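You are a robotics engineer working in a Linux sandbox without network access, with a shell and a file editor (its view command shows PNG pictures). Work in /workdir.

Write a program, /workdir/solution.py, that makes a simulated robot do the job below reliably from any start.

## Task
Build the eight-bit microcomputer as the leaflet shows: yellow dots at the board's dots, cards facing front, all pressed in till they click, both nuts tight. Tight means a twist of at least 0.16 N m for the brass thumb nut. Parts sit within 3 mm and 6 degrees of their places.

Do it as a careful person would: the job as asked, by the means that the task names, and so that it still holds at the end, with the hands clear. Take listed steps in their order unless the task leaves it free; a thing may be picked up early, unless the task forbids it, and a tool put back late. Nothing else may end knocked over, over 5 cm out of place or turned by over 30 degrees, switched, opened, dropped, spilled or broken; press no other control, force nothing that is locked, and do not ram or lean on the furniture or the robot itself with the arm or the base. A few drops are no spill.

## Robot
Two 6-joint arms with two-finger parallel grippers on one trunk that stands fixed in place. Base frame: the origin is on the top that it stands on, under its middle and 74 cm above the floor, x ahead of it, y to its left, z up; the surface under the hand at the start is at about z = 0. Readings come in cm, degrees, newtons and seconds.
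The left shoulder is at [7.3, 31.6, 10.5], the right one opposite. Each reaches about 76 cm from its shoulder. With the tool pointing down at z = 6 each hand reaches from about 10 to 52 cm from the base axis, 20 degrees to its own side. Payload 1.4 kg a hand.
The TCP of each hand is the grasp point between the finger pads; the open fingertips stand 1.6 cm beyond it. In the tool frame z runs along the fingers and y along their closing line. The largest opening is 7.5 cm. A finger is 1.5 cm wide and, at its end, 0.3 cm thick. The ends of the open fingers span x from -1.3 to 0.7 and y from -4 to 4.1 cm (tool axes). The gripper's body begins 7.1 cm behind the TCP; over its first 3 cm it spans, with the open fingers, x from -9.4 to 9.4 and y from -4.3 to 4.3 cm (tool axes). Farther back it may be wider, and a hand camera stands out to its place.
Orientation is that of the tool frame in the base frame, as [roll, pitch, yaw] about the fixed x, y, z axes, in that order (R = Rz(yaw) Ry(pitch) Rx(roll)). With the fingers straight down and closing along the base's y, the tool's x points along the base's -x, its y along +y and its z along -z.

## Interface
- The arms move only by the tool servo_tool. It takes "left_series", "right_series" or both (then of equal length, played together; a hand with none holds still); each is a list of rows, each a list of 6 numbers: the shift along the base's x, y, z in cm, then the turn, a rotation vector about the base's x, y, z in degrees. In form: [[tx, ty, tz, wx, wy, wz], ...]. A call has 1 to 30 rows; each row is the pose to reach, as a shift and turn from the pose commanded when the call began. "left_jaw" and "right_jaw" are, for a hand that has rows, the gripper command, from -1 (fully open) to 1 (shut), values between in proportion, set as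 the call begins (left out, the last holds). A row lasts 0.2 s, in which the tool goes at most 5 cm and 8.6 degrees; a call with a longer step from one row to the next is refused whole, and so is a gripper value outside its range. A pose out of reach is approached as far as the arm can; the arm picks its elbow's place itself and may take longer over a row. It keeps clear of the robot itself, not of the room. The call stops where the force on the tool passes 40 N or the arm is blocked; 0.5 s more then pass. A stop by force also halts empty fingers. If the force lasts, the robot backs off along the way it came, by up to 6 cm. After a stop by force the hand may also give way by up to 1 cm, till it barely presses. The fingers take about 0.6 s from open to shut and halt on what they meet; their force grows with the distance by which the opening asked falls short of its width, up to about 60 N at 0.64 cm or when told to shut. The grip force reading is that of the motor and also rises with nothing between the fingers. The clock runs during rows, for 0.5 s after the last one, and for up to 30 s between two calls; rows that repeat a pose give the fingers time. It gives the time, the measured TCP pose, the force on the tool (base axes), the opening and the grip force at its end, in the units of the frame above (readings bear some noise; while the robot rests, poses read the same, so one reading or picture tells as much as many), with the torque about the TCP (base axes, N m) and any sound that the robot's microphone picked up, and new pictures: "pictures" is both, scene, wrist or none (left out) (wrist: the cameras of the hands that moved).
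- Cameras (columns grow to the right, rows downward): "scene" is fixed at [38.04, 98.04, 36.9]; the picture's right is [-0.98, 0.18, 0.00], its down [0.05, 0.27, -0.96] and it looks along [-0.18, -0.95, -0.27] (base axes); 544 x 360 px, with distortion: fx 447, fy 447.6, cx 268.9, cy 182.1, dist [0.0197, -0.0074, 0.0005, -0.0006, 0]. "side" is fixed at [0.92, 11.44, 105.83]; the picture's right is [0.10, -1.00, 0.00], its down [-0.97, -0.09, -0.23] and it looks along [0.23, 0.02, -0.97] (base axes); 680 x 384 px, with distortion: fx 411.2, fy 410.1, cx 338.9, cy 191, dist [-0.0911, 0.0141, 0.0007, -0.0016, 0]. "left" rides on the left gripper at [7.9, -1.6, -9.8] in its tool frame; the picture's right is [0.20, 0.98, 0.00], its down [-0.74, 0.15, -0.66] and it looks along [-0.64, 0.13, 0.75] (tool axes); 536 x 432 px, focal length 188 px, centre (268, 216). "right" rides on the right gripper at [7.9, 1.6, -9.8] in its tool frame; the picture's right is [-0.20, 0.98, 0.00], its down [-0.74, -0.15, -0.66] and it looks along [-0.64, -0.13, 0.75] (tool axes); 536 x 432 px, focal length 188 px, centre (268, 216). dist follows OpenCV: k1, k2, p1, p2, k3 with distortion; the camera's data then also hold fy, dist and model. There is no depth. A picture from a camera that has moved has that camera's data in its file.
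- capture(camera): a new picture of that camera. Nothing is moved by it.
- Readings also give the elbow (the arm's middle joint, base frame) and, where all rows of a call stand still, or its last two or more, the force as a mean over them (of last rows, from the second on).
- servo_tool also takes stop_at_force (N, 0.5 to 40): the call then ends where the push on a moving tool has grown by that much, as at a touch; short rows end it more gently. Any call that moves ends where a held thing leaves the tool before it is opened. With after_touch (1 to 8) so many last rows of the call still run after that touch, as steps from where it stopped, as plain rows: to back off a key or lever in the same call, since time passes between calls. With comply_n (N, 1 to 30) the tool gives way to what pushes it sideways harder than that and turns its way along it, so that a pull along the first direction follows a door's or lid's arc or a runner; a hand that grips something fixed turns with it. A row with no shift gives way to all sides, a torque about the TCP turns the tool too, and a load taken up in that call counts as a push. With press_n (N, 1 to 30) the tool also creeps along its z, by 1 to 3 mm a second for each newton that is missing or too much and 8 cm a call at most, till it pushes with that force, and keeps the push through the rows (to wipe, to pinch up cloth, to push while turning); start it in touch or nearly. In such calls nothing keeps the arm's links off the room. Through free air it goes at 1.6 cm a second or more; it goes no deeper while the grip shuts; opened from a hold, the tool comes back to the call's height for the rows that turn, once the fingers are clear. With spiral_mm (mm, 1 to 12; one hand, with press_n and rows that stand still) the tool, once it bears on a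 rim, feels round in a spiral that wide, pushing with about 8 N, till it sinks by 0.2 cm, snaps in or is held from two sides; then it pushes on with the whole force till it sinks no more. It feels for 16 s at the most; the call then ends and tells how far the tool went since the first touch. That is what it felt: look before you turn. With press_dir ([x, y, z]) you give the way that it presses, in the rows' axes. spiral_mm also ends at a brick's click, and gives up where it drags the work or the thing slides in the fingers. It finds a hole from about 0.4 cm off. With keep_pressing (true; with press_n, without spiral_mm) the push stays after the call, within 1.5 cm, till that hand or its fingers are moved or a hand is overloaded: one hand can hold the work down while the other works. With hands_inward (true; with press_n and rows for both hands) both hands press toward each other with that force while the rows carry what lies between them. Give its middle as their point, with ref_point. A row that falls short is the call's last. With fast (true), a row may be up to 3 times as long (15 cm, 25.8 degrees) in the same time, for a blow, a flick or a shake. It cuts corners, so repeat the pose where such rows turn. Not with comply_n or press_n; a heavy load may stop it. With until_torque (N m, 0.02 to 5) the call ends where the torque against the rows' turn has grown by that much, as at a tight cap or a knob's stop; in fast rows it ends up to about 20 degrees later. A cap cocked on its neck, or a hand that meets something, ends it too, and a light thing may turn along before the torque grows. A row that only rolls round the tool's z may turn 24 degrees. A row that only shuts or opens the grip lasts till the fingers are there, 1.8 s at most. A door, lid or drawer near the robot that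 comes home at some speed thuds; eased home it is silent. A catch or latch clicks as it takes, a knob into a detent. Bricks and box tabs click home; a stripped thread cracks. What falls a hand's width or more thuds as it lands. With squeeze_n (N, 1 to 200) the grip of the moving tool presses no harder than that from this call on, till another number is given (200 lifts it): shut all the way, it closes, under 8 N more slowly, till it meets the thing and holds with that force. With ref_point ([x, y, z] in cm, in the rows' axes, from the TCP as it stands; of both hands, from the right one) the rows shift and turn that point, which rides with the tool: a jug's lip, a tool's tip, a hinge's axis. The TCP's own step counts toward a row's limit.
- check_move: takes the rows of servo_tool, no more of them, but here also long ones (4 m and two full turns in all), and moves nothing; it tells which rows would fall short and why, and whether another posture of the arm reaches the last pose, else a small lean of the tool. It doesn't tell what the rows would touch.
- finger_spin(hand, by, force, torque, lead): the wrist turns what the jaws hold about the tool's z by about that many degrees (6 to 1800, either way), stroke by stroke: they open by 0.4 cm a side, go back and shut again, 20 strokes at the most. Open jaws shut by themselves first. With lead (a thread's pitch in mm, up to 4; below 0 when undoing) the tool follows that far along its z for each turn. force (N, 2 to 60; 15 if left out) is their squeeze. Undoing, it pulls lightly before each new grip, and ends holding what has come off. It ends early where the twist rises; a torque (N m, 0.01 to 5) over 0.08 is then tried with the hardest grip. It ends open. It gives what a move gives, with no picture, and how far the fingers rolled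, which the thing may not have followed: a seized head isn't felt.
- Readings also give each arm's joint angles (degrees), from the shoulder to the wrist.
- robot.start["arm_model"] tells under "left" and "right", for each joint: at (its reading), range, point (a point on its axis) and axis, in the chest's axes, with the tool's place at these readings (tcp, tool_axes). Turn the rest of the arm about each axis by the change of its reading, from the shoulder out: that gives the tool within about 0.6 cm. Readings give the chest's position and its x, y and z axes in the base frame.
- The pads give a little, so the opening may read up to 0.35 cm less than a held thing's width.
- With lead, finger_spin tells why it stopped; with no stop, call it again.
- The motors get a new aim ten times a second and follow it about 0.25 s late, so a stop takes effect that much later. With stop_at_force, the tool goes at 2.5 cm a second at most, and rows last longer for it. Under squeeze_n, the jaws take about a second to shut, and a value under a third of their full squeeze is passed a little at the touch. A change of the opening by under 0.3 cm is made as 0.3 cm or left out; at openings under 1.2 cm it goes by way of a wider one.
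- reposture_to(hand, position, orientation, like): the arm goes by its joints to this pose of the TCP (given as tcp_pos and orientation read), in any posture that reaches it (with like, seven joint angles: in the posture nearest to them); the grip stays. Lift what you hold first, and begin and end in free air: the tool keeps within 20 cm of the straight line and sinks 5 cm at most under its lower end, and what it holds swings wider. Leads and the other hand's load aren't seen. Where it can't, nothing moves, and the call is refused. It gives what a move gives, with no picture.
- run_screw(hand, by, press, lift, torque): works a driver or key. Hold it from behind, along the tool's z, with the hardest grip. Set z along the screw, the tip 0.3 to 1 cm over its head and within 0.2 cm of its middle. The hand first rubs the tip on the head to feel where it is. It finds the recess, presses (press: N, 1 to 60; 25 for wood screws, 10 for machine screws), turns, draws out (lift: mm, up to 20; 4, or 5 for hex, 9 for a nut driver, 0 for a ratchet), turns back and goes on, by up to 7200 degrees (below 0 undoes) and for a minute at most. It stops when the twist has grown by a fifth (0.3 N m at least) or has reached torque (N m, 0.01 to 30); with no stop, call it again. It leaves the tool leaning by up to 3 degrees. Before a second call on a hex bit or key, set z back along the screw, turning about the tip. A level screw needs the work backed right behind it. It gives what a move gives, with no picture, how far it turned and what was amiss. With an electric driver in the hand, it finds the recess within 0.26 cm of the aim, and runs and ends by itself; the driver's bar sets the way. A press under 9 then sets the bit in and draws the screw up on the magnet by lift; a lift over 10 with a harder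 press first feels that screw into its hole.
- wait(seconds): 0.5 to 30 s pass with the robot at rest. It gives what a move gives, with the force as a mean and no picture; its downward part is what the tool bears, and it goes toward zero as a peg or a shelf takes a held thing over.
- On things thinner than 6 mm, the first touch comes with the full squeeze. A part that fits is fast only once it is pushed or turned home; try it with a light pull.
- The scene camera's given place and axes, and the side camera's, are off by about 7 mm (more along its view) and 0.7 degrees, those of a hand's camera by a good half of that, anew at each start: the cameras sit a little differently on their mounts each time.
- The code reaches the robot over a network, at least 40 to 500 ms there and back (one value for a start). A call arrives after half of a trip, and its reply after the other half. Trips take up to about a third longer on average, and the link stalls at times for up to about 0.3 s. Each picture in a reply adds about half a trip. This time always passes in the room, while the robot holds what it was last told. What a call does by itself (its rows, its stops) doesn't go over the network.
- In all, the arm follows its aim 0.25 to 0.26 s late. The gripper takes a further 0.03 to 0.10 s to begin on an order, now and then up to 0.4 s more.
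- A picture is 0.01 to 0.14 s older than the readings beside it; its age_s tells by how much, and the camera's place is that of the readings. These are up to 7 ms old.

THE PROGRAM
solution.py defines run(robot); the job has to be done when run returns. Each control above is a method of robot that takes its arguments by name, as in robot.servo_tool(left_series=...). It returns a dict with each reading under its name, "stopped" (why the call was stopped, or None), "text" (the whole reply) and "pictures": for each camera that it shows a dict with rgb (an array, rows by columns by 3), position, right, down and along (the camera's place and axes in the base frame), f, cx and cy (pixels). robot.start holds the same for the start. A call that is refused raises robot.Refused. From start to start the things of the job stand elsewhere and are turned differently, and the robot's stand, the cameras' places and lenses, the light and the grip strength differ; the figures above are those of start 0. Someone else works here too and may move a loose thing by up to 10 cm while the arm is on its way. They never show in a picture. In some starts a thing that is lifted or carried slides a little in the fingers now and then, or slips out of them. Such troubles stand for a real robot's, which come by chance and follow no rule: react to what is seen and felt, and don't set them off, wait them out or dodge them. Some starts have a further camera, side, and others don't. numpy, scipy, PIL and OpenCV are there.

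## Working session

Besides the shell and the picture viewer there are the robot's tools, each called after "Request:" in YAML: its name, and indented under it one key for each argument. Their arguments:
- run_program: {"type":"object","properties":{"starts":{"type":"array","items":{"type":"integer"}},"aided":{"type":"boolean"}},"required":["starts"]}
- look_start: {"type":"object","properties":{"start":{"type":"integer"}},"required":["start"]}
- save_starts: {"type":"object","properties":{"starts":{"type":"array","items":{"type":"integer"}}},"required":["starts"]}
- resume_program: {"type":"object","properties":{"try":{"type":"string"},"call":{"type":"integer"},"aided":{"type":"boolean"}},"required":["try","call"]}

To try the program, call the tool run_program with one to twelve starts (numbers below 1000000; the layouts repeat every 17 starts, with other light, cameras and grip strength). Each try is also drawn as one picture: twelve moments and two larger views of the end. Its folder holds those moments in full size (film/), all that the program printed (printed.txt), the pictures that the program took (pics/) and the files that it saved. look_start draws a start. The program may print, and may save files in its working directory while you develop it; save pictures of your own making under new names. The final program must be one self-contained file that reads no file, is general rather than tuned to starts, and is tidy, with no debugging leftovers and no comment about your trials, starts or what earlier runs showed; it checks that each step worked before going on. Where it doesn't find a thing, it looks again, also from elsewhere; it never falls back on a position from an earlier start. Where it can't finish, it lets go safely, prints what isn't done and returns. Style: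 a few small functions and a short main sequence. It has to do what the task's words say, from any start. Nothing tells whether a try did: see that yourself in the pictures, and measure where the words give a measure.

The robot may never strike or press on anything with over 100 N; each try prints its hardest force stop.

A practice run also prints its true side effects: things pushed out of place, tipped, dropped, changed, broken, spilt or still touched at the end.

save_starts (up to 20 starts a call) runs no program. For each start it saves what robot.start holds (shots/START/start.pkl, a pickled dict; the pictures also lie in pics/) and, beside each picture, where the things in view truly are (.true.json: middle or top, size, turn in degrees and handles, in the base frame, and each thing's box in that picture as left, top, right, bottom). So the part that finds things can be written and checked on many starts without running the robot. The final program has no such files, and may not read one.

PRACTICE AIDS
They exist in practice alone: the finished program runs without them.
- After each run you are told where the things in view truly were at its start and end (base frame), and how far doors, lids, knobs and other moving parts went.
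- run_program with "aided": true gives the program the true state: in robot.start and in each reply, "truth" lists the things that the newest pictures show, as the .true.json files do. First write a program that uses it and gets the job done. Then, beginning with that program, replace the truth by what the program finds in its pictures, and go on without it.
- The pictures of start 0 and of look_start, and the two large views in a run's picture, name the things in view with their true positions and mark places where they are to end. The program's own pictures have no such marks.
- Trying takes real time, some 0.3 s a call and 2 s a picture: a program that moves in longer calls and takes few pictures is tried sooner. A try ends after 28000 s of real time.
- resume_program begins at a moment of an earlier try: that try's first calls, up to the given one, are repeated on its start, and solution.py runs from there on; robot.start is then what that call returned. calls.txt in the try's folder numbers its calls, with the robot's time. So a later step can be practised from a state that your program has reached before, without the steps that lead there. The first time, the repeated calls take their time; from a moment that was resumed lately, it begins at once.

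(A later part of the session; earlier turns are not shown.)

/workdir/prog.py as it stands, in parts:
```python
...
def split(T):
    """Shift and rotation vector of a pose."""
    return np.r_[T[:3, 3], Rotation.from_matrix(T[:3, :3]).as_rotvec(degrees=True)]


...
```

```bash
cd /workdir && for f in runs/030_*/log.txt runs/029_*/log.txt; do echo -n "$(echo $f | cut -c6-17): "; grep -E " turn | strokes|torque grew" $f | awk '/strokes/{printf " || %s %s t%s:",$3,$4,$6;next} /grew/{printf " !r%s",$6;next} {printf " %s",$3}' | sed 's/ 0\./ ./g'; echo; done | grep "||" | cut -c1-420
```

```text
030_start102:  || left 144 t15: .07 .1 .1 .09 .08 .07 .04 .08 .1 .1 .1 .09 .11 .07 .07 !r20 -0.03 .45 || left 222 t0: .08 .11 .05 .05 .08 .1 .05 .09 .07 .09 !r11 .04 .51
030_start103:  || left 222 t5: .09 .08 .1 .08 .08 .09 .1 .08 .09 .11 !r11 -0.14 .3 .38 .41 .53 || left 222 t0: .08 .01 .08 .04 .09 .03 .09 .05 .06 .08 !r13 -0.22 .23 .38 .4 .52
030_start104:  || left 222 t5: .07 .08 .1 .07 .09 .06 .06 .07 .07 .11 !r16 -0.03 .58 || left 222 t0: .04 .07 .11 .06 .05 .1 .05 .07 .08 .11 !r14 -0.08 .28 .41 .46
030_start105:  || left 222 t0: .05 .07 .05 .06 .11 .1 .07 .09 .08 .12 !r16 .02 .49 || right 222 t0: .08 .08 .09 .07 .05 .11 .07 .11 .08 .11 !r13 -0.03 .38 .39 .41 .5
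030_start107:  || left 222 t0: .08 .08 .12 .05 .02 .09 .06 .07 .07 .14 !r16 -0.01 .41 .49 || left 156 t0: .1 .07 .1 .1 .08 .08 .07 .1 .1 .05 .11 .06 .06 .08 !r13 .02 .48
030_start108:  || left 222 t0: .08 .02 .1 .06 !r4 -0.12 .1 .11 .07 .13 .09 .08 .08 .08 .09 .08 .1 .11 .06 .11 .1 .08 .11 .02 .09 .07 .06 .09 .06 .11 .1 .09 .09 .07 .07 .07 .08 .08 .08 .08 .14 !r4 -0.06 .03 .09 .09 .07 .08 .12 .07 .08 .09 .09 .08 .05 .07 .07 .11 .08 .1 .07 .07 .07 .08 .11 .05 .08 .05 .11 .05 .06 .04 .08 .12 .08 .07 .1 .07 .1 .07 .08 .05 !r24 -0.21 .41 .49 || left 222 t0: .09 .08 .06 .08 .06 .05 .06 .1
030_start109:  || left 222 t0: .05 .07 .08 .11 .1 .04 .08 .05 .08 .15 !r12 -0.04 .35 .39 .48 || left 222 t0: .08 .09 .09 .07 .07 .09 .06 .08 .05 .1 !r12 -0.23 .29 .37 .27 .46
030_start113:  || left 222 t5: .08 .07 .1 .04 .11 .07 .09 .05 .04 .1 !r13 -0.13 .31 .36 .37 .38 .49 || left 222 t0: .09 .05 .07 .05 .06 .08 .06 .03 .07 .13 !r14 -0.09 .29 .41 .44
030_start114:  || left 120 t20: .07 .08 .07 .11 .16 .08 .12 .08 .05 .07 .11 .07 .11 .12 .12 .12 .08 .12 .14 !r11 -0.04 .41 .46 || right 222 t0: .06 .07 .08 .06 !r5 .04 .57
030_start117:  || left 222 t0: .02 !r11 -0.05 .1 .05 .1 .1 .03 .11 .05 .11 .09 .08 .05 .06 .07 .08 .08 .08 .07 .08 .05 .09 .05 .08 .0 .07 .08 .07 .08 .07 .09 .1 .06 .07 .01 .06 .06 .05 .07 .07 .07 !r17 -0.14 .33 .43 || left 222 t0: .07 .05 .08 .07 .1 .07 .06 .05 .07 .05 !r20 -0.11 .37 .45
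030_start118:  || left 222 t0: .1 .09 .11 .1 .11 .06 .06 .09 .06 .08 !r20 .0 .48 || right 222 t0: .07 .07 .07 .08 .08 .08 .05 .08 .04 .1 !r13 .01 .39 .43
029_start88/:  || left 222 t0: .05 .06
029_start89/:  || left 222 t0: .1 .06 .11 .04 .06 .09 .11 .13 .08 .11 !r14 -0.06 .44 || left 222 t0: .06 .08 .09 .06 .04 .07 .06 .1 .11 .11 !r14 -0.07 .36 .44
029_start93/:  || left 222 t0: .08 .04 .07 .06 .05 .07 .09 .05 .06 .06 !r14 -0.05 .4 .47 || left 222 t0: .07 .04 .08 .08 .04 .04 .07 .07 .05 .08 !r12 -0.1 .3 .38 .45
029_start94/:  || left 132 t15: .06 .06 .1 .08 .1 .1 .05 .06 .04 .08 .08 .06 .07 .05 .09 .06 .08 !r21 -0.02 .41 .47 || left 150 t0: !r5 -0.1 .07 .08 .06 .02 .06 .07 .07 .02 .06 .06 .1 .09 .09 .09 .06 .06 .07 .11 .08 .07 .08 .07 .07 .09 .1 .05 .1 .05 .13 .08 .08 .1 .07 .07 .09 .06 !r21 -0.07 .44
029_start95/:  || left 72 t0: .08 .08 .05 .05 .09 .03 .07 .07 .05 .01 .09 !r15 -0.06 .07 .07 .09 .12 .07 .09 .09 .08 !r9 -0.09 .09 .08 .1 .06 .07 .09 .07 .08 .1 .08 .08 .09 .08 .08 .07 !r19 -0.1 .08 .06 .1 .09 .08 .06 .07 .06 .07 .08 !r15 -0.09 .12 .06 .06 .1 .06 .09 !r12 -0.09 .07 .07 .06 .11 .09 .07 .07 .09 .08 !r22 -0.07 .41 !r4 -0.16 .36 .5 || left 222 t0: .29 .04 .07 .09 .06 .07 .1 .07 .06 .09 !r19 -0.09 .25 .42
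029_start98/:  || left 120 t25: .09 .12 .12 .08 !r4 -0.1 .08 .07 .07 .09 .08 .09 .1 .11 .08 .13 .12 .12 .09 .08 .11 .09 .06 .1 .04 .12 .1 !r4 -0.08 .09 .08 .03 .08 .1 .06 .09 .07 .09 .05 .1 .11 .1 .05 .09 .08 .06 .08 .08 .06 .1 !r4 -0.13 .06 .05 .12 .07 .09 .07 .1 .08 .06 .07 .07 .07 .07 .1 .07 .11 .06 .08 .08 .07 .07 .06 .11 .08 !r20 -0.01 .33 .26 .4 .47 || left 150 t5: .07 .08 .07 .05 .08 .11 .06 .04 !r19 -0.1 .05 
```

```bash
cd /workdir && python3 show.py 030_start114 z=1.3 raw 1290 1304 && python3 - <<'E'
import cv2,numpy as np,glob
a=cv2.imread('/tmp/m.png');f=sorted(glob.glob('/workdir/runs/030_start114/film/*'))
b=np.hstack([cv2.imread(x) for x in f[-2:]]);b=cv2.resize(b,(a.shape[1],int(b.shape[0]*a.shape[1]/b.shape[1])))
cv2.imwrite('/tmp/m.png',np.vstack([a,b]));print(f[-2:])
E
sed -n '1300,1312p' runs/030_start114/calls.txt
```

```text
['/workdir/runs/030_start114/film/10_2208s.png', '/workdir/runs/030_start114/film/11_2661s.png']
1300 2618.8 s servo_tool
1301 2624.3 s servo_tool
1302 2625.4 s servo_tool
1303 2627.8 s servo_tool
1304 2628.0 s capture
1305 2629.5 s servo_tool
1306 2632.0 s servo_tool
1307 2633.6 s servo_tool
1308 2634.9 s servo_tool
1309 2637.1 s servo_tool
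1310 2638.8 s servo_tool
1311 2640.5 s servo_tool
1312 2642.0 s servo_tool
```

View /tmp/m.png

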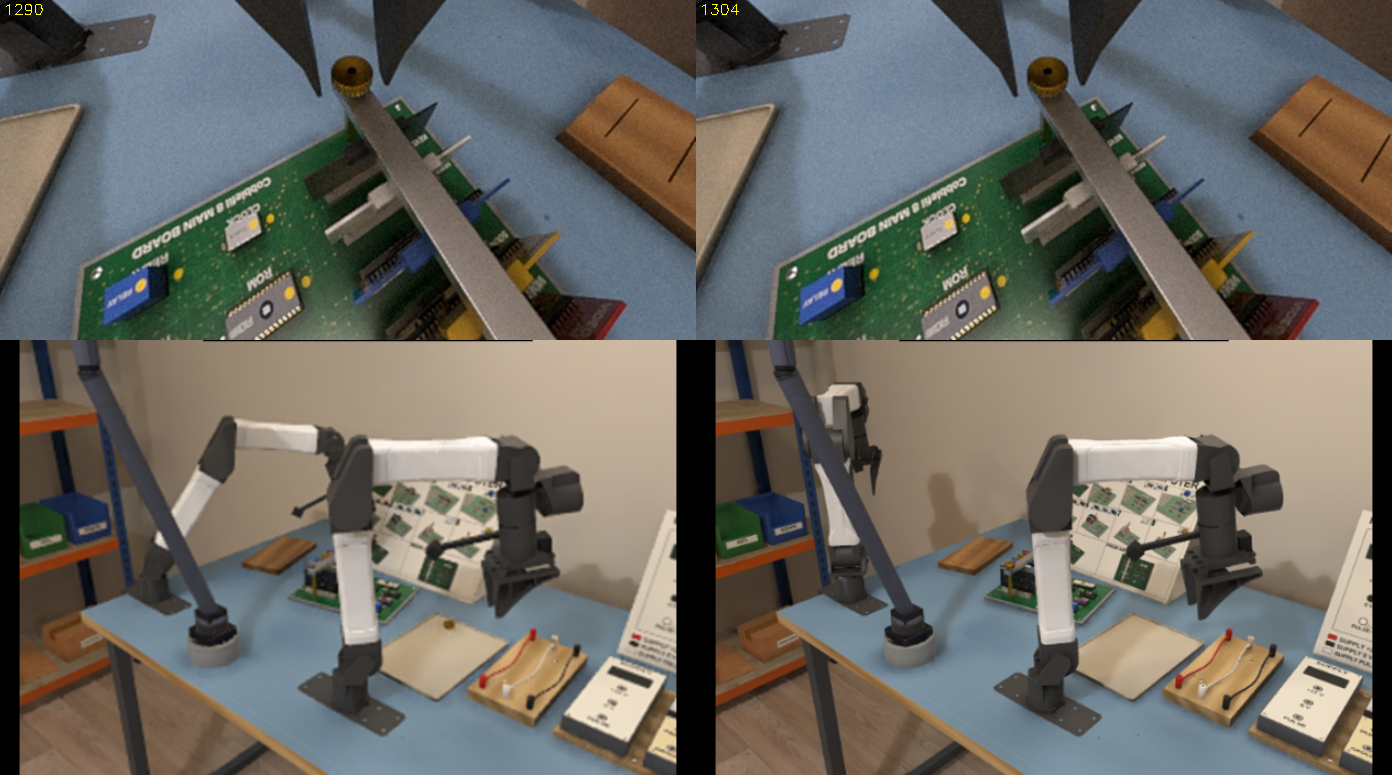

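```bash
cd /workdir && for s in 103 104 109 114; do grep -B3 -A7 "SETBACK" runs/030_start$s/log.txt | grep -v "recover\|locate" | cut -c1-140; grep "found" runs/030_start$s/log.txt | head -9 | grep "relay\|memory" | cut -c1-100; echo; done; tail -22 runs/030_start116/log.txt | cut -c1-150
```

```text
[497]   height -0.24
[498]    settle 1 [-0.03  0.07 -0.01] [ 0.31 -0.02 -0.27] bias [ 0.74 -0.68  0.42  0.35  0.31  0.59]
[499]     see relay NOT w 0.00 q 0.00 [ 0. -0.  0.  0.]
[499] SETBACK the relay is not where it should be
[505]     see tray  w 0.48 q 0.38 3 [-0.15 -0.2   0.08 -0.02 -0.26 -0.15]
[507]     see tray  w 0.41 q 0.32 3 [ 0.06  0.02 -0.34  1.   -1.34  0.61]
[509]     see tray  w 0.53 q 0.44 3 [ 0.23 -0.04  0.47 -1.33  1.22 -0.62]
[511]     see tray  w 0.36 q 0.34 3 [-0.47  0.41 -0.24  0.14  0.65 -0.44]
[511]   found relay tray [ -2.81   3.18   0.38 179.13]
[48]   found first memory chip tray [   3.35   -0.      0.39 -179.64]
[48]   found second memory chip tray [ -3.76   5.14   0.41 179.78]
[48]   found relay tray [  -3.79    9.88    0.41 -179.86]

[440]  plan relay left tilt 5 [-70.55  48.13  57.09  71.81  87.51 -65.41] None 6.3s
[444]     see tray  w 0.38 q 0.34 3 [ 0.01 -0.07  0.28  0.43 -0.88  0.84]
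[444]     see relay NOT w 0.00 q 0.00 [0. 0. 0. 0.]
[444] SETBACK the relay is not where it should be
[454]     see tray  w 0.53 q 0.45 3 [ 0.4  -0.56 -0.26 -0.53 -0.36 -0.45]
[454]   found relay tray [  3.95  10.31   0.41 178.82]
[454] FIT relay real 878 cpu 83
[456]  plan relay right tilt 5 [ 55.76   2.61 123.23  51.09  93.98  59.4 ] None 1.7s
[459]     see tray  w 0.37 q 0.45 3 [-0.11  0.12  0.22 -0.06  1.07 -0.14]
[49]   found first memory chip tray [ -3.77   4.99   0.42 179.57]
[49]   found second memory chip tray [  3.39  -0.01   0.41 179.76]
[49]   found relay tray [ -3.76   9.77   0.41 179.6 ]

[162]  plan second memory chip left tilt 5 [-52.57  27.46  93.29  59.97  92.02 -57.43] None 1.2s
[167]     see tray  w 0.29 q 0.31 3 [-0.07  0.18 -0.06  0.2  -0.19 -0.21]
[167]     see second memory chip NOT w 0.00 q 0.00 [0. 0. 0. 0.]
[167] SETBACK the second memory chip is not where it should be
[174]     see tray  w 0.48 q 0.41 3 [ 0.18  0.01  0.09 -0.04  0.46  0.1 ]
[174]   found second memory chip tray [   2.12   -5.68    0.4  -179.61]
[174] FIT second memory chip real 517 cpu 64
[176]  plan second memory chip left tilt 5 [-47.46  36.41  78.98  65.05  91.79 -52.8 ] None 1.7s
[180]     see tray  w 0.37 q 0.43 3 [-0.01 -0.03 -0.06  0.3  -0.13  0.17]
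[45]   found first memory chip tray [ -3.79   4.74   0.39 179.75]
[45]   found second memory chip tray [  3.36  -0.01   0.39 179.79]
[45]   found relay tray [  -3.8     9.48    0.4  -178.59]

[118]  plan first memory chip right tilt 5 [-18.92  -8.85 135.22  48.74  88.64 -15.25] None 1.7s
[122]     see tray  w 0.35 q 0.35 3 [-0.21  0.09 -0.02 -0.21  0.13 -0.15]
[122]     see first memory chip NOT w 0.00 q 0.00 [ 0. -0.  0.  0.]
[122] SETBACK the first memory chip is not where it should be
[128]     see tray  w 0.44 q 0.39 3 [-0.01 -0.03  0.05  0.17  0.17 -0.08]
[128]   found first memory chip tray [   2.83    3.17    0.38 -177.95]
[128] FIT first memory chip real 466 cpu 61
[130]  plan first memory chip right tilt 5 [ -2.64  -6.7  133.54  48.61  89.08  -0.37] None 1.5s
[133]     see tray  w 0.32 q 0.38 3 [ 0.26 -0.04 -0.08 -0.33 -0.38  0.45]
[43]   found first memory chip tray [  -3.7     4.8     0.42 -179.63]
[43]   found second memory chip tray [   3.4     0.05    0.38 -179.78]
[43]   found relay tray [  -3.74    9.53    0.39 -178.89]

[306]    settle 2 [0.01 0.05 0.01] [0.03 0.05 0.08] bias [-0.11 -0.32  0.1   0.51  0.11  0.02]
[310] FIT processor real 930 cpu 106
[315]  plan processor right tilt 15 [ 13.59   7.   119.39  37.17  94.96  18.  ] [ 20. -12.   0.   0.   0.   0.] 5.5s
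[318]     see tray  w 0.30 q 0.29 3 [ 0.1  -0.07 -0.09  0.07 -0.32  0.15]
[318]     see processor  w 0.38 q 0.42 [-0.03  0.05 -0.    1.93]
[318]  grip
[320]     see tray  w 0.26 q 0.27  [-0.18  0.11  0.02  0.21 -0.1  -0.25]
[320]     see processor  w 0.30 q 0.43 [-0.01  0.02 -0.   -0.44]
[321]    settle 1 [-0.06 -0.07  0.02] [-0.07  0.3   0.31] bias [-0.11 -0.32  0.1   0.51  0.11  0.02]
[322]   height -0.02
[323]    settle 1 [-0.06 -0.04  0.07] [-0.02  0.49  0.13] bias [-0.11 -0.32  0.1   0.51  0.11  0.02]
[324]     see processor  w 0.26 q 0.36 [-0.14  0.    0.   -0.25]
[326]    settle 2 [0.03 0.05 0.11] [-0.11 -0.22 -0.23] bias [ 0.15 -0.66  0.42  0.18  0.22 -0.11]
[327]     see processor  w 0.28 q 0.41 [-0.02  0.01 -0.    0.12]
[329]    grip 5.11 31.1
[330]  set_down
[333]    settle 1 [-0.04 -0.08  0.1 ] [ 0.19  0.4  -0.18] bias [ 0.15 -0.66  0.42  0.18  0.22 -0.11]
[341]  plan processor left tilt 5 [-72.85  44.73  65.07  66.13  91.8   15.69] None 7.3s
[346]     see processor NOT w 0.00 q 0.00 [ 0.  0.  0. -0.]
[346] SETBACK the processor is not where it should be
[346]  withdraw
[352] END real 999 cpu 111
```

```bash
cd /workdir && for s in 105 108 117 118; do echo == $s; grep -E "SETBACK|plan|!! .*(reach|blocked)|hindrance" runs/030_start$s/log.txt | grep -B4 -A1 "SETBACK" | cut -c1-260; done
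```

```text
== 105
[200]  plan second memory chip right tilt 20 [ 16.99 -10.37 136.63  33.82  96.83  20.74] None 1.5s
[272]  plan window chip right tilt 5 [ 32.04   1.63 125.23  47.79  93.27  37.41] None 1.8s
[337]  plan timer right tilt 10 [ 11.74   8.35 117.6   43.1   92.62  16.91] None 2.1s
[401]   !! stopped in row 4 (right hand): the arm was blocked (hand on something outside); the commanded pose is now the measured one []
[401] SETBACK the right arm was stopped in row 4 (right hand): the arm was blocked (hand on something outside); the commanded pose is now the measured one
[432]  plan timer left tilt 5 [ -31.16   43.96   64.64   69.09   94.81 -100.66] None 2.4s
== 108
[252]  plan window chip left tilt 5 [-68.5   33.28  82.68  61.87  84.45 -79.39] None 1.5s
[324]  plan timer left tilt 15 [-72.91  50.89  56.84  69.05  73.89 100.5 ] None 1.6s
[349]    hindrance left [ -19.24  -38.24  153.72   60.39  103.59 -108.26] inf left hand would fall short: row 2, 3, 4, 5, 6, 7, 10 (row 2: the arm would meet the robot's body; short by 0.4 cm and 1.0 degrees; another posture of the arm reaches the last pose)
[362]   !! None ["left hand out of reach, approached as far as the arm can: row 2 (row 2: the arm would meet the robot's body; short by 0.4 cm and 1.0 degrees)"]
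[362] SETBACK the left arm fell short
[379]    hindrance left [ -18.22  -36.28  153.85   58.86  103.31 -106.88] inf left hand would fall short: row 6, 7, 10 (row 6: the arm would meet the robot's body; short by 0.3 cm and 4.0 degrees; another posture of the arm reaches the last pose)
--
[383]  plan timer left tilt 25 [-75.46  52.25  57.97  67.16  64.13  95.67] None 3.6s
[405]   !! None ["left hand out of reach, approached as far as the arm can: row 21 (row 21: the arm would meet the robot's body; short by 1.3 cm and 3.0 degrees)"]
[408]    hindrance left [ -5.34 -37.48 157.79  58.4  114.19 -94.23] 12 left hand would fall short: row 3, 4, 5, 6, 10 (row 3: the arm would meet the robot's body; short by 0.4 cm and 1.0 degrees; another posture of the arm reaches the last pose)
[457]   !! None ["left hand out of reach, approached as far as the arm can: row 2 (row 2: the arm would meet the robot's body; short by 0.3 cm and 1.0 degrees)"]
[457] SETBACK the left arm fell short
[476]    hindrance left [ -18.01  -36.18  153.84   58.9   103.4  -106.74] inf left hand would fall short: row 6, 7, 8, 9, 10, 11 (row 6: the arm would meet the robot's body; short by 0.3 cm and 3.0 degrees; another posture of the arm reaches the last pose)
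== 117
[454]    hindrance left [-87.2   41.44  66.75  68.35  96.3   98.47] inf left hand would fall short: row 7, 8, 10, 11 (row 7: the arm would meet the robot's body; short by 1.1 cm and 0.0 degrees; no clear posture reaches the last pose from here)
[455]    hindrance left [-91.28  40.35  70.26  64.74  86.31  94.36] inf left hand would fall short: row 7, 8, 9, 10, 11 (row 7: the arm would meet the robot's body; short by 1.8 cm and 0.0 degrees; no clear posture reaches the last pose from here)
[457]  plan relay left tilt 5 [-76.44  48.22  56.9   72.52  96.2  -70.7 ] None 7.7s
[466]   !! None ["left hand out of reach, approached as far as the arm can: row 3 (row 3: the arm would meet the robot's body; short by 1.3 cm and 0.0 degrees)"]
[466] SETBACK the left arm fell short
[468]   !! stopped in row 2 (left hand): the arm was blocked (arm near the robot's body); the commanded pose is now the measured one []
[468] SETBACK in recover the left arm was stopped in row 2 (left hand): the arm was blocked (arm near the robot's body); the commanded pose is now the measured one
[470]   !! None ["left hand out of reach, approached as far as the arm can: row 2 (row 2: the arm would meet the robot's body; short by 1.0 cm and 1.0 degrees)"]
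== 118
[435]    hindrance right [ -8.48   0.47 133.45  65.49  96.43  -9.23] inf right hand would fall short: row 7, 9, 10, 11 (row 7: the arm would meet the robot's body; short by 0.9 cm and 0.0 degrees; no clear posture reaches the last pose from here; it does with 
[436]    hindrance right [ -7.63   5.95 130.75  67.74  97.27  -7.97] 12 right hand would fall short: row 10 (row 10: the arm would meet the robot's body; short by 1.3 cm and 0.0 degrees; another posture of the arm reaches the last pose)
[437]  plan relay right tilt 25 [ -7.63   5.95 130.75  67.74  97.27  -7.97] None 2.0s
[445]   !! None ["right hand out of reach, approached as far as the arm can: row 11 (row 11: the arm would meet the robot's body; short by 0.4 cm and 0.0 degrees)"]
[445] SETBACK the right arm fell short
[452]    hindrance right [ -8.75   0.27 133.29  65.7   96.83 -12.08] 36 right hand would fall short: row 9, 10, 11 (row 9: the arm would meet the robot's body; short by 0.7 cm and 0.0 degrees; another posture of the arm reaches the last pose)
[453]    hindrance right [ -7.71   5.69 130.65  67.91  97.85 -10.6 ] 12 right hand would fall short: row 10 (row 10: the arm would meet the robot's body; short by 0.5 cm and 0.0 degrees; another posture of the arm reaches the last pose)
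[454]  plan relay right tilt 20 [ -8.75   0.27 133.29  65.7   96.83 -12.08] None 2.5s
[461]   !! None ["right hand out of reach, approached as far as the arm can: row 5 (row 5: the arm would meet the robot's body; short by 0.3 cm and 0.0 degrees)"]
[461] SETBACK the right arm fell short
[468]    hindrance right [ -8.04   0.03 133.61  65.49  97.17 -12.58] 36 right hand would fall short: row 9, 10, 11 (row 9: the arm would meet the robot's body; short by 0.8 cm and 0.0 degrees; no clear posture reaches the last pose from here; it does with the 
[469]    hindrance right [ -6.96   5.45 130.98  67.69  98.22 -11.04] 12 right hand would fall short: row 10 (row 10: the arm would meet the robot's body; short by 0.8 cm and 0.0 degrees; another posture of the arm reaches the last pose)
[470]  plan relay right tilt 20 [ -8.04   0.03 133.61  65.49  97.17 -12.58] None 2.4s
[477]   !! None ["right hand out of reach, approached as far as the arm can: row 5 (row 5: the arm would meet the robot's body; short by 0.3 cm and 0.0 degrees)"]
[477] SETBACK the right arm fell short
[484]    hindrance right [ -8.27   0.3  133.39  65.6   97.13 -12.13] 36 right hand would fall short: row 9, 10, 11 (row 9: the arm would meet the robot's body; short by 0.8 cm and 0.0 degrees; another posture of the arm reaches the last pose)
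```

```bash
cd /workdir && grep -n -B30 -A12 "SETBACK" runs/030_start105/log.txt | grep -v "see board" | cut -c1-170; sed -n '444,446p' runs/030_start118/calls.txt;  sed -n '460,462p' runs/030_start118/calls.txt; sed -n '465,470p' runs/030_start117/calls.txt; grep -B8 "466\] SETBACK" runs/030_start117/log.txt | cut -c1-150
```

```text
269-[363]     held w 0.26 q 0.41 moved 0.00 rel [ 0.55 -0.01  0.68  0.  ] true [ 0.56 -0.    0.83  0.    0.  ]
270-[365]    push 8 [1.3 2.1 5.9] [-0.01 -0.07 -0.19]
272-[366]     held w 0.25 q 0.38 moved 0.02 rel [0.56 0.05 0.2  0.01] true [ 0.56 -0.    0.33  0.    1.  ]
273-[366]   landed [0.5  0.   0.36] miss [ 0.06  0.05 -0.16]
274-[366]   height 0.16
276-[370]     held w 0.29 q 0.51 moved 0.02 rel [-0.23 -0.    0.78  0.26] true [-0.19  0.17  0.73  1.    0.  ]
277-[376]    settle 6 [-0.02 -0.02  0.04] [-0.06 -0.1   0.04] bias [-0.29 -0.6   0.63 -0.17 -0.07 -0.07]
279-[377]     held w 0.28 q 0.51 moved 0.01 rel [ 0.02 -0.    0.73 -0.01] true [0.03 0.11 0.73 0.   1.  ]
280-[379]    push 8 [-3.6 -2.5  4.4] [-0.05 -0.08 -0.24]
282-[380]     held w 0.24 q 0.47 moved 0.03 rel [-0.03 -0.01  0.16 -0.03] true [0.03 0.11 0.13 0.   1.  ]
283-[380]   landed [0.   0.   0.36] miss [-0.03 -0.01 -0.2 ]
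284-[381]    push 10 [ 3.2  2.8 10.8] [-0.02  0.03 -0.03]
285-[382]    push 13 [ 3.9  3.  14.9] [-0.02  0.03 -0.08]
286-[383]    push 16 [ 4.3  2.1 18.3] [-0.02 -0.04 -0.07]
287-[387]  press_top
289-[391]    settle 2 [-0.05  0.02  0.16] [ 0.38 -0.27  0.3 ] bias [-0.11 -0.83  0.87 -0.34  0.13  0.22]
291-[394]    push 10 [0.1 0.2 8.1] [-0.02 -0.06 -0.27]
292-[395]    push 13 [ 3.6  4.3 14.8] [-0.07  0.03 -0.08]
293-[396]    push 16 [ 3.4  2.1 16.6] [-0.04  0.05 -0.08]
294-[397]    push 19 [-0.3  0.6 17.9] [-0.02 -0.03 -0.09]
295-[398]    push 22 [ 1.3  0.  21.6] [-0.07 -0.05 -0.18]
296-[399]    push 25 [ 1.   2.4 26. ] [-0.09 -0.05 -0.11]
297-[400]    push 28 [ 1.3  1.  28. ] [-0.1  -0.01 -0.41]
298-[401]   !! stopped in row 4 (right hand): the arm was blocked (hand on something outside); the commanded pose is now the measured one []
299:[401] SETBACK the right arm was stopped in row 4 (right hand): the arm was blocked (hand on something outside); the commanded pose is now the measured one
300-[401]  recover
301-[405]  locate
304-[415]     see tray  w 0.36 q 0.44 3 [ 0.31 -0.41  0.   -0.34 -0.07 -0.07]
307-[425]     see tray  w 0.42 q 0.52 3 [-0.12  0.02 -0.01 -0.15  0.22 -0.19]
309-[430]   found timer board [ 8.65 -1.29  1.7  -8.12]
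310-[430] FIT timer real 930 cpu 90
311-[432]  plan timer left tilt 5 [ -31.16   43.96   64.64   69.09   94.81 -100.66] None 2.4s
444 818.5 s servo_tool
445 821.4 s servo_tool
446 822.3 s reposture_to
460 844.0 s servo_tool
461 845.7 s servo_tool
462 846.6 s reposture_to
465 1079.9 s servo_tool
466 1081.5 s servo_tool
467 1083.5 s servo_tool
468 1084.7 s servo_tool
469 1086.7 s servo_tool
470 1088.0 s servo_tool
[461]     see tray  w 0.44 q 0.45 3 [-0.33 -0.05 -0.04 -0.04 -0.23  0.16]
[461]     see relay  w 0.33 q 0.42 [ 0.01 -0.44 -0.01 -0.86]
[461]  grip
[463]     see tray  w 0.34 q 0.37  [-0.06 -0.05  0.02 -0.25  0.   -0.13]
[463]     see relay  w 0.34 q 0.42 [-0.01  0.03 -0.    0.76]
[464]    settle 1 [ 0.05  0.11 -0.02] [-0.13 -0.27  0.03] bias [-0.11 -0.58  0.62  0.26  0.1  -0.21]
[465]   height -0.01
[466]   !! None ["left hand out of reach, approached as far as the arm can: row 3 (row 3: the arm would meet the robot's body; short by 1.3 cm and 0.0
[466] SETBACK the left arm fell short
```

```bash
cd /workdir && sed -n '/FIT bar/,/FIT back/p' runs/030_start102/log.txt | grep -E "plan|landed|height|SETBACK|grip|see bar|held.*true" | awk '/held/{l=$0;next} /landed/{print l} {print}' | cut -c1-150 | head -70
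```

```text
[902]  plan bar left tilt 5 [  6.33  18.59 107.13  52.29  93.28  14.82] None 2.5s
[906]     see bar  w 0.51 q 0.70 [-0.81 -0.43 -0.22  0.56]
[906]  grip
[908]     see bar  w 0.41 q 0.65 [-0.15 -0.04 -0.04 -0.31]
[911]   height 0.13
[915]     see bar  w 0.24 q 0.38 [ 0.12 -0.08 -0.    0.3 ]
[920]     see bar  w 0.28 q 0.50 [ 0.01 -0.02 -0.   -0.04]
[922]    grip 1.7 59.9
[937]     held w 0.19 q 0.41 moved 0.00 rel [  0.69   0.02   1.74 179.94] true [ 0.8  -0.11  1.8   0.    0.  ]
[937]   landed [0.6 0.  1.8] miss [ 0.09  0.02 -0.06]
[937]   height 0.06
[953]     held w 0.13 q 0.18 moved 0.00 rel [ -0.11  -0.25   1.59 179.79] true [-0.    0.01  1.6   0.    0.  ]
[953]   landed [0.  0.  1.8] miss [-0.11 -0.25 -0.21]
[971]     held w 0.15 q 0.25 moved 0.03 rel [  0.58  -0.09   1.8  179.84] true [0.61 0.4  1.8  0.   0.  ]
[971]   landed [0.6 0.  1.8] miss [-0.02 -0.09 -0.  ]
[971]   height 0.00
[984]     held w 0.15 q 0.25 moved 0.02 rel [   0.     -0.05    1.8  -179.95] true [0.11 0.51 1.8  1.   0.  ]
[984]   landed [0.  0.  1.8] miss [ 0.   -0.05 -0.  ]
[996]     held w 0.18 q 0.36 moved 0.25 rel [   0.01    0.17    1.8  -179.91] true [0.11 0.91 1.8  1.   0.  ]
[996]   landed [-0.    0.22  1.8 ] miss [ 0.02 -0.05 -0.  ]
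[1012]     held w 0.22 q 0.51 moved 0.59 rel [   0.55    0.52    1.81 -179.8 ] true [0.61 0.4  1.8  1.   0.  ]
[1012]   landed [0.6 0.  1.8] miss [-0.05  0.52  0.01]
[1012]   height -0.01
[1023]     held w 0.20 q 0.32 moved 0.00 rel [   0.01   -0.21    1.79 -179.89] true [ 0.09 -0.39  1.8   1.    0.  ]
[1023]   landed [ 0.   -0.22  1.8 ] miss [ 0.01  0.01 -0.01]
[1036]     held w 0.22 q 0.50 moved 0.00 rel [  -0.26    0.06    1.75 -179.86] true [-0.2  -0.09  1.7   1.    0.  ]
[1036]   landed [-0.22 -0.    1.8 ] miss [-0.04  0.06 -0.05]
[1052]     held w 0.16 q 0.22 moved 0.08 rel [  0.18   0.03   1.79 179.99] true [0.21 0.4  1.8  1.   0.  ]
[1052]   landed [0.22 0.   1.8 ] miss [-0.04  0.03 -0.01]
[1068]     held w 0.22 q 0.52 moved 0.09 rel [  0.51  -0.06   1.79 179.94] true [0.6 0.2 1.8 0.  0. ]
[1068]   landed [0.6 0.  1.8] miss [-0.09 -0.06 -0.01]
[1068]   height 0.01
[1089]     held w 0.19 q 0.36 moved 0.03 rel [ -0.08   0.32   1.8  179.88] true [0.02 1.01 1.8  0.   0.  ]
[1089]   landed [-0.    0.44  1.8 ] miss [-0.08 -0.12 -0.  ]
[1102]     held w 0.22 q 0.50 moved 0.74 rel [   0.55    0.72    1.81 -179.99] true [0.61 0.6  1.8  0.   0.  ]
[1102]   landed [0.6 0.  1.8] miss [-0.05  0.72  0.01]
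[1102]   height -0.01
[1120]     held w 0.22 q 0.52 moved 0.01 rel [  0.08  -0.38   1.78 179.86] true [ 0.19 -0.5   1.8   0.    0.  ]
[1120]   landed [ 0.   -0.44  1.8 ] miss [ 0.07  0.06 -0.02]
[1122] SETBACK the bar does not enter
[1137]  plan bar left tilt 5 [  4.93  19.16 106.88  51.96  93.11  12.79] None 2.8s
[1140]     see bar  w 0.43 q 0.59 [0.05 0.09 0.01 0.04]
[1140]  grip
[1142]     see bar  w 0.38 q 0.50 [-0.01 -0.   -0.    0.11]
[1144]   height 0.10
[1149]     see bar  w 0.23 q 0.41 [ 0.02 -0.17 -0.   -0.16]
[1153]     see bar  w 0.28 q 0.47 [-0.01  0.01 -0.    0.15]
[1155]    grip 1.7 60.0
[1168]     held w 0.20 q 0.45 moved 0.00 rel [  0.73  -0.     1.79 179.6 ] true [ 0.8  -0.11  1.8   0.    0.  ]
[1168]   landed [0.6 0.  1.8] miss [ 0.13 -0.   -0.01]
[1168]   height 0.01
[1179]     held w 0.22 q 0.49 moved 0.00 rel [ -0.2    0.15   1.74 179.58] true [-0.1   0.01  1.7   0.    1.  ]
[1179]   landed [-0.22  0.22  1.8 ] miss [ 0.02 -0.07 -0.06]
[1196]     held w 0.16 q 0.18 moved 0.04 rel [  0.03  -0.09   1.28 179.97] true [0.1  0.01 1.2  0.   0.  ]
[1196]   landed [ 0.22 -0.22  1.8 ] miss [-0.19  0.13 -0.52]
```

```bash
cd /workdir && cat > clk.py <<'E'
import re,glob,sys,collections,numpy as np
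for f in sorted(sum((glob.glob('runs/%s*/log.txt'%r) for r in sys.argv[1:]),[])):
    out=[];top=False;snap=False;last=None;dz=[]
    for l in open(f):
        if ' FIT ' in l: part=l.split('FIT ')[1].split(' real')[0];top=False;snap=False
        if ' plan ' in l: tilt=l.split('tilt ')[1].split()[0]
        if 'press_top' in l: top=True;dz=[]
        if 'heard: snap' in l: snap=True
        m=re.search(r'push (\d+) \[(.*?)\] \[(.*?)\]',l)
        if m:
            last=(int(m[1]),float(m[2].split()[2]));dz.append(float(m[3].split()[2]))
            if snap: out.append('%s%s%s:%.0f'%(part[:3],'^' if top else ' ',('t'+tilt) if top else '',last[1]));snap=False
        if 'SETBACK' in l and top: out.append('%s^t%s:FAIL%s'%(part[:3],tilt,dz));top=False
    print(f[5:17],' '.join(out))
E
python3 clk.py 028 029 030
```

```text
028_start68/ pro^t5:20 fir^t20:20 sec^t5:19 win :15 tim^t10:16 clo^t15:16 rel :14 red :20 yel :19 blu :19 whi :18 bla :13
028_start70/ pro^t10:23 fir^t15:13 fir^t15:FAIL[-0.1, -0.04, -0.03, -0.03, -0.36, -0.21, -0.03]
028_start71/ 
028_start73/ pro^t5:19 fir :16 sec^t5:20 win :17 tim^t5:19 clo^t5:20 rel :17 red :15 yel :13 blu :15 whi :14 bla :21
028_start74/ pro :17 fir :17 sec^t20:16 win^t5:16 tim^t5:14 clo :16 rel :13 red^t5:FAIL[-1.61, -1.88, -2.24, -1.13, -0.15, -0.24, -0.21]
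028_start75/ pro^t5:18 fir^t5:14 fir^t5:FAIL[-0.16, -0.04, -0.09, -0.21, -0.22, -0.04, -0.01]
028_start80/ pro^t5:24 fir^t5:18 sec^t5:18 win^t5:19 tim^t5:12 tim^t5:FAIL[-0.14, -0.04, -0.03, -0.02, -0.04, -0.1, -0.39]
028_start82/ pro^t5:20 fir^t5:18 sec^t5:15 win^t5:19 tim^t5:20 clo^t5:17 rel^t5:15 red :17 yel :17 blu :17 whi^t15:15 bla :17
028_start84/ pro^t5:18 fir^t5:18 sec^t5:18 win :16 clo^t5:17 rel^t25:19 red :17 yel :14 blu :16 whi :14 bla :18
029_start100 
029_start86/ 
029_start88/ pro^t20:19 fir^t10:20 sec^t20:16 win^t5:21 tim^t10:18 clo^t5:18 rel^t5:16 red :18 yel :17 blu :19 whi :21 bla :18
029_start89/ pro^t15:19 fir^t5:17 sec^t10:16 win^t5:FAIL[-0.06, -0.02, -0.02, -0.01, -0.19, -0.22, -0.04] win^t10:19 tim^t5:16 clo^t10:16 rel :16 red :18 yel :17 blu :19 whi :16 bla :11
029_start91/ pro^t5:20 fir :16 sec^t5:18 clo :17
029_start92/ pro^t5:20 fir :17 sec^t5:16 win^t5:17 tim^t5:20 clo^t5:19 rel^t5:18
029_start93/ pro^t5:18 fir^t5:17 sec^t5:19 win :17 tim^t5:19 clo^t5:19 rel :15 red :19 yel :19 blu :14 whi :16 bla :13
029_start94/ pro^t5:20 fir^t5:19 sec^t5:16 win^t5:19 tim^t5:16 clo^t5:18 rel :14 red :17 yel :16 blu :22 whi :23 bla :19
029_start95/ pro^t15:20 fir^t25:17 sec^t5:20 win^t5:16 tim^t5:17 clo^t10:18 rel :17 red :18 yel :15 blu :21 whi :14 bla :15
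029_start96/ 
029_start97/ pro^t5:20 fir^t5:18 sec^t5:19 win^t10:17 tim^t5:18 clo^t5:20 rel :15 red^t10:18 yel^t10:FAIL[-0.09, -0.1, -0.09, -0.12, -0.04, -0.18, -0.03] blu :21 whi :19
029_start98/ pro^t5:18 fir^t5:19 sec^t5:15 win^t5:19 tim :16 clo^t5:16 rel :17 red :18 yel :12 blu :14 whi :17 bla :18
030_start102 pro^t5:18 fir^t20:20 sec^t5:18 win^t5:19 tim^t10:15 clo^t15:16 rel^t5:18 red :17 yel :15 blu :21 whi :14 bla :18
030_start103 pro^t5:23 fir^t5:19 sec^t5:19 win^t5:20 tim^t5:21 clo^t5:19 rel :16 red :22 yel :21 blu :20 whi :18 bla :18
030_start104 pro^t10:19 fir^t15:16 sec :18 win^t5:20 tim^t5:20 clo^t15:16 rel :16 red :16 yel :18 blu :17 whi :13 bla :14
030_start105 pro^t20:19 fir^t10:17 sec^t20:17 win^t5:18 tim^t10:FAIL[-0.27, -0.08, -0.08, -0.09, -0.18, -0.11, -0.41] tim^t5:18 clo^t5:19 rel^t5:16 red :16 yel :16 blu :20 whi :18 bla :16
030_start107 pro^t5:21 sec^t5:20 win :18 tim^t5:18 clo^t5:18 rel :17 red :13 yel :16 blu :13 whi :13 bla :15
030_start108 pro^t5:19 fir^t5:21 sec^t20:17 win^t5:16 tim^t5:18 clo :19 rel :14 red :15 yel :16 blu :17 whi :18 bla :17
030_start109 pro^t5:20 fir :15 sec :16 tim :16 clo^t5:19 rel^t5:18 red :20 yel :17 blu :12 whi :17
030_start113 pro^t5:31 fir^t5:17 sec^t5:16 tim :17 clo^t5:18 rel :17 red :18 yel :17 blu :17 whi :18 bla :19
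030_start114 pro^t5:21 fir^t5:18 win^t5:19 tim^t5:19 clo^t5:16 rel :20 red :21 yel :20 blu :22 whi :22 bla :17
030_start116 
030_start117 pro^t5:19 fir :17 sec^t5:19 tim :15 clo^t5:16 rel^t10:20 red :17 yel :15 blu :18 whi :18 bla :16
030_start118 pro^t5:18 fir^t5:19 sec^t5:18 win^t5:19 tim^t5:19 clo^t5:20 rel :16 red :18 yel :14 blu :18 whi :17 bla :17
```

```bash
cd /workdir && sed -n 284,292p runs/030_start105/log.txt | cut -c1-140; python3 show.py 030_start105 z=3 crop=150,130,370,300 cols=2 raw 380 389 392 2>&1 | tail -1; cp /tmp/m.png /tmp/a.png; python3 show.py 029_start89 z=3 crop=150,130,370,300 cols=2 raw 449 461; python3 - <<'E'
import cv2,numpy as np
a=cv2.imread('/tmp/a.png');b=cv2.imread('/tmp/m.png');h=a.shape[0]//2
cv2.imwrite('/tmp/m.png',np.vstack([np.hstack([a[:h,:a.shape[1]//2],a[h:,:a.shape[1]//2]]),b]))
E
```

```text
[381]    push 10 [ 3.2  2.8 10.8] [-0.02  0.03 -0.03]
[382]    push 13 [ 3.9  3.  14.9] [-0.02  0.03 -0.08]
[383]    push 16 [ 4.3  2.1 18.3] [-0.02 -0.04 -0.07]
[387]  press_top
[389]     see board  w 0.36 q 0.51  [ 0.1  -0.    0.08 -0.12 -0.12  0.  ]
[391]    settle 2 [-0.05  0.02  0.16] [ 0.38 -0.27  0.3 ] bias [-0.11 -0.83  0.87 -0.34  0.13  0.22]
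[392]     see board  w 0.35 q 0.51  [-0.04  0.08  0.17  0.26 -0.06  0.01]
[394]    push 10 [0.1 0.2 8.1] [-0.02 -0.06 -0.27]
[395]    push 13 [ 3.6  4.3 14.8] [-0.07  0.03 -0.08]
```

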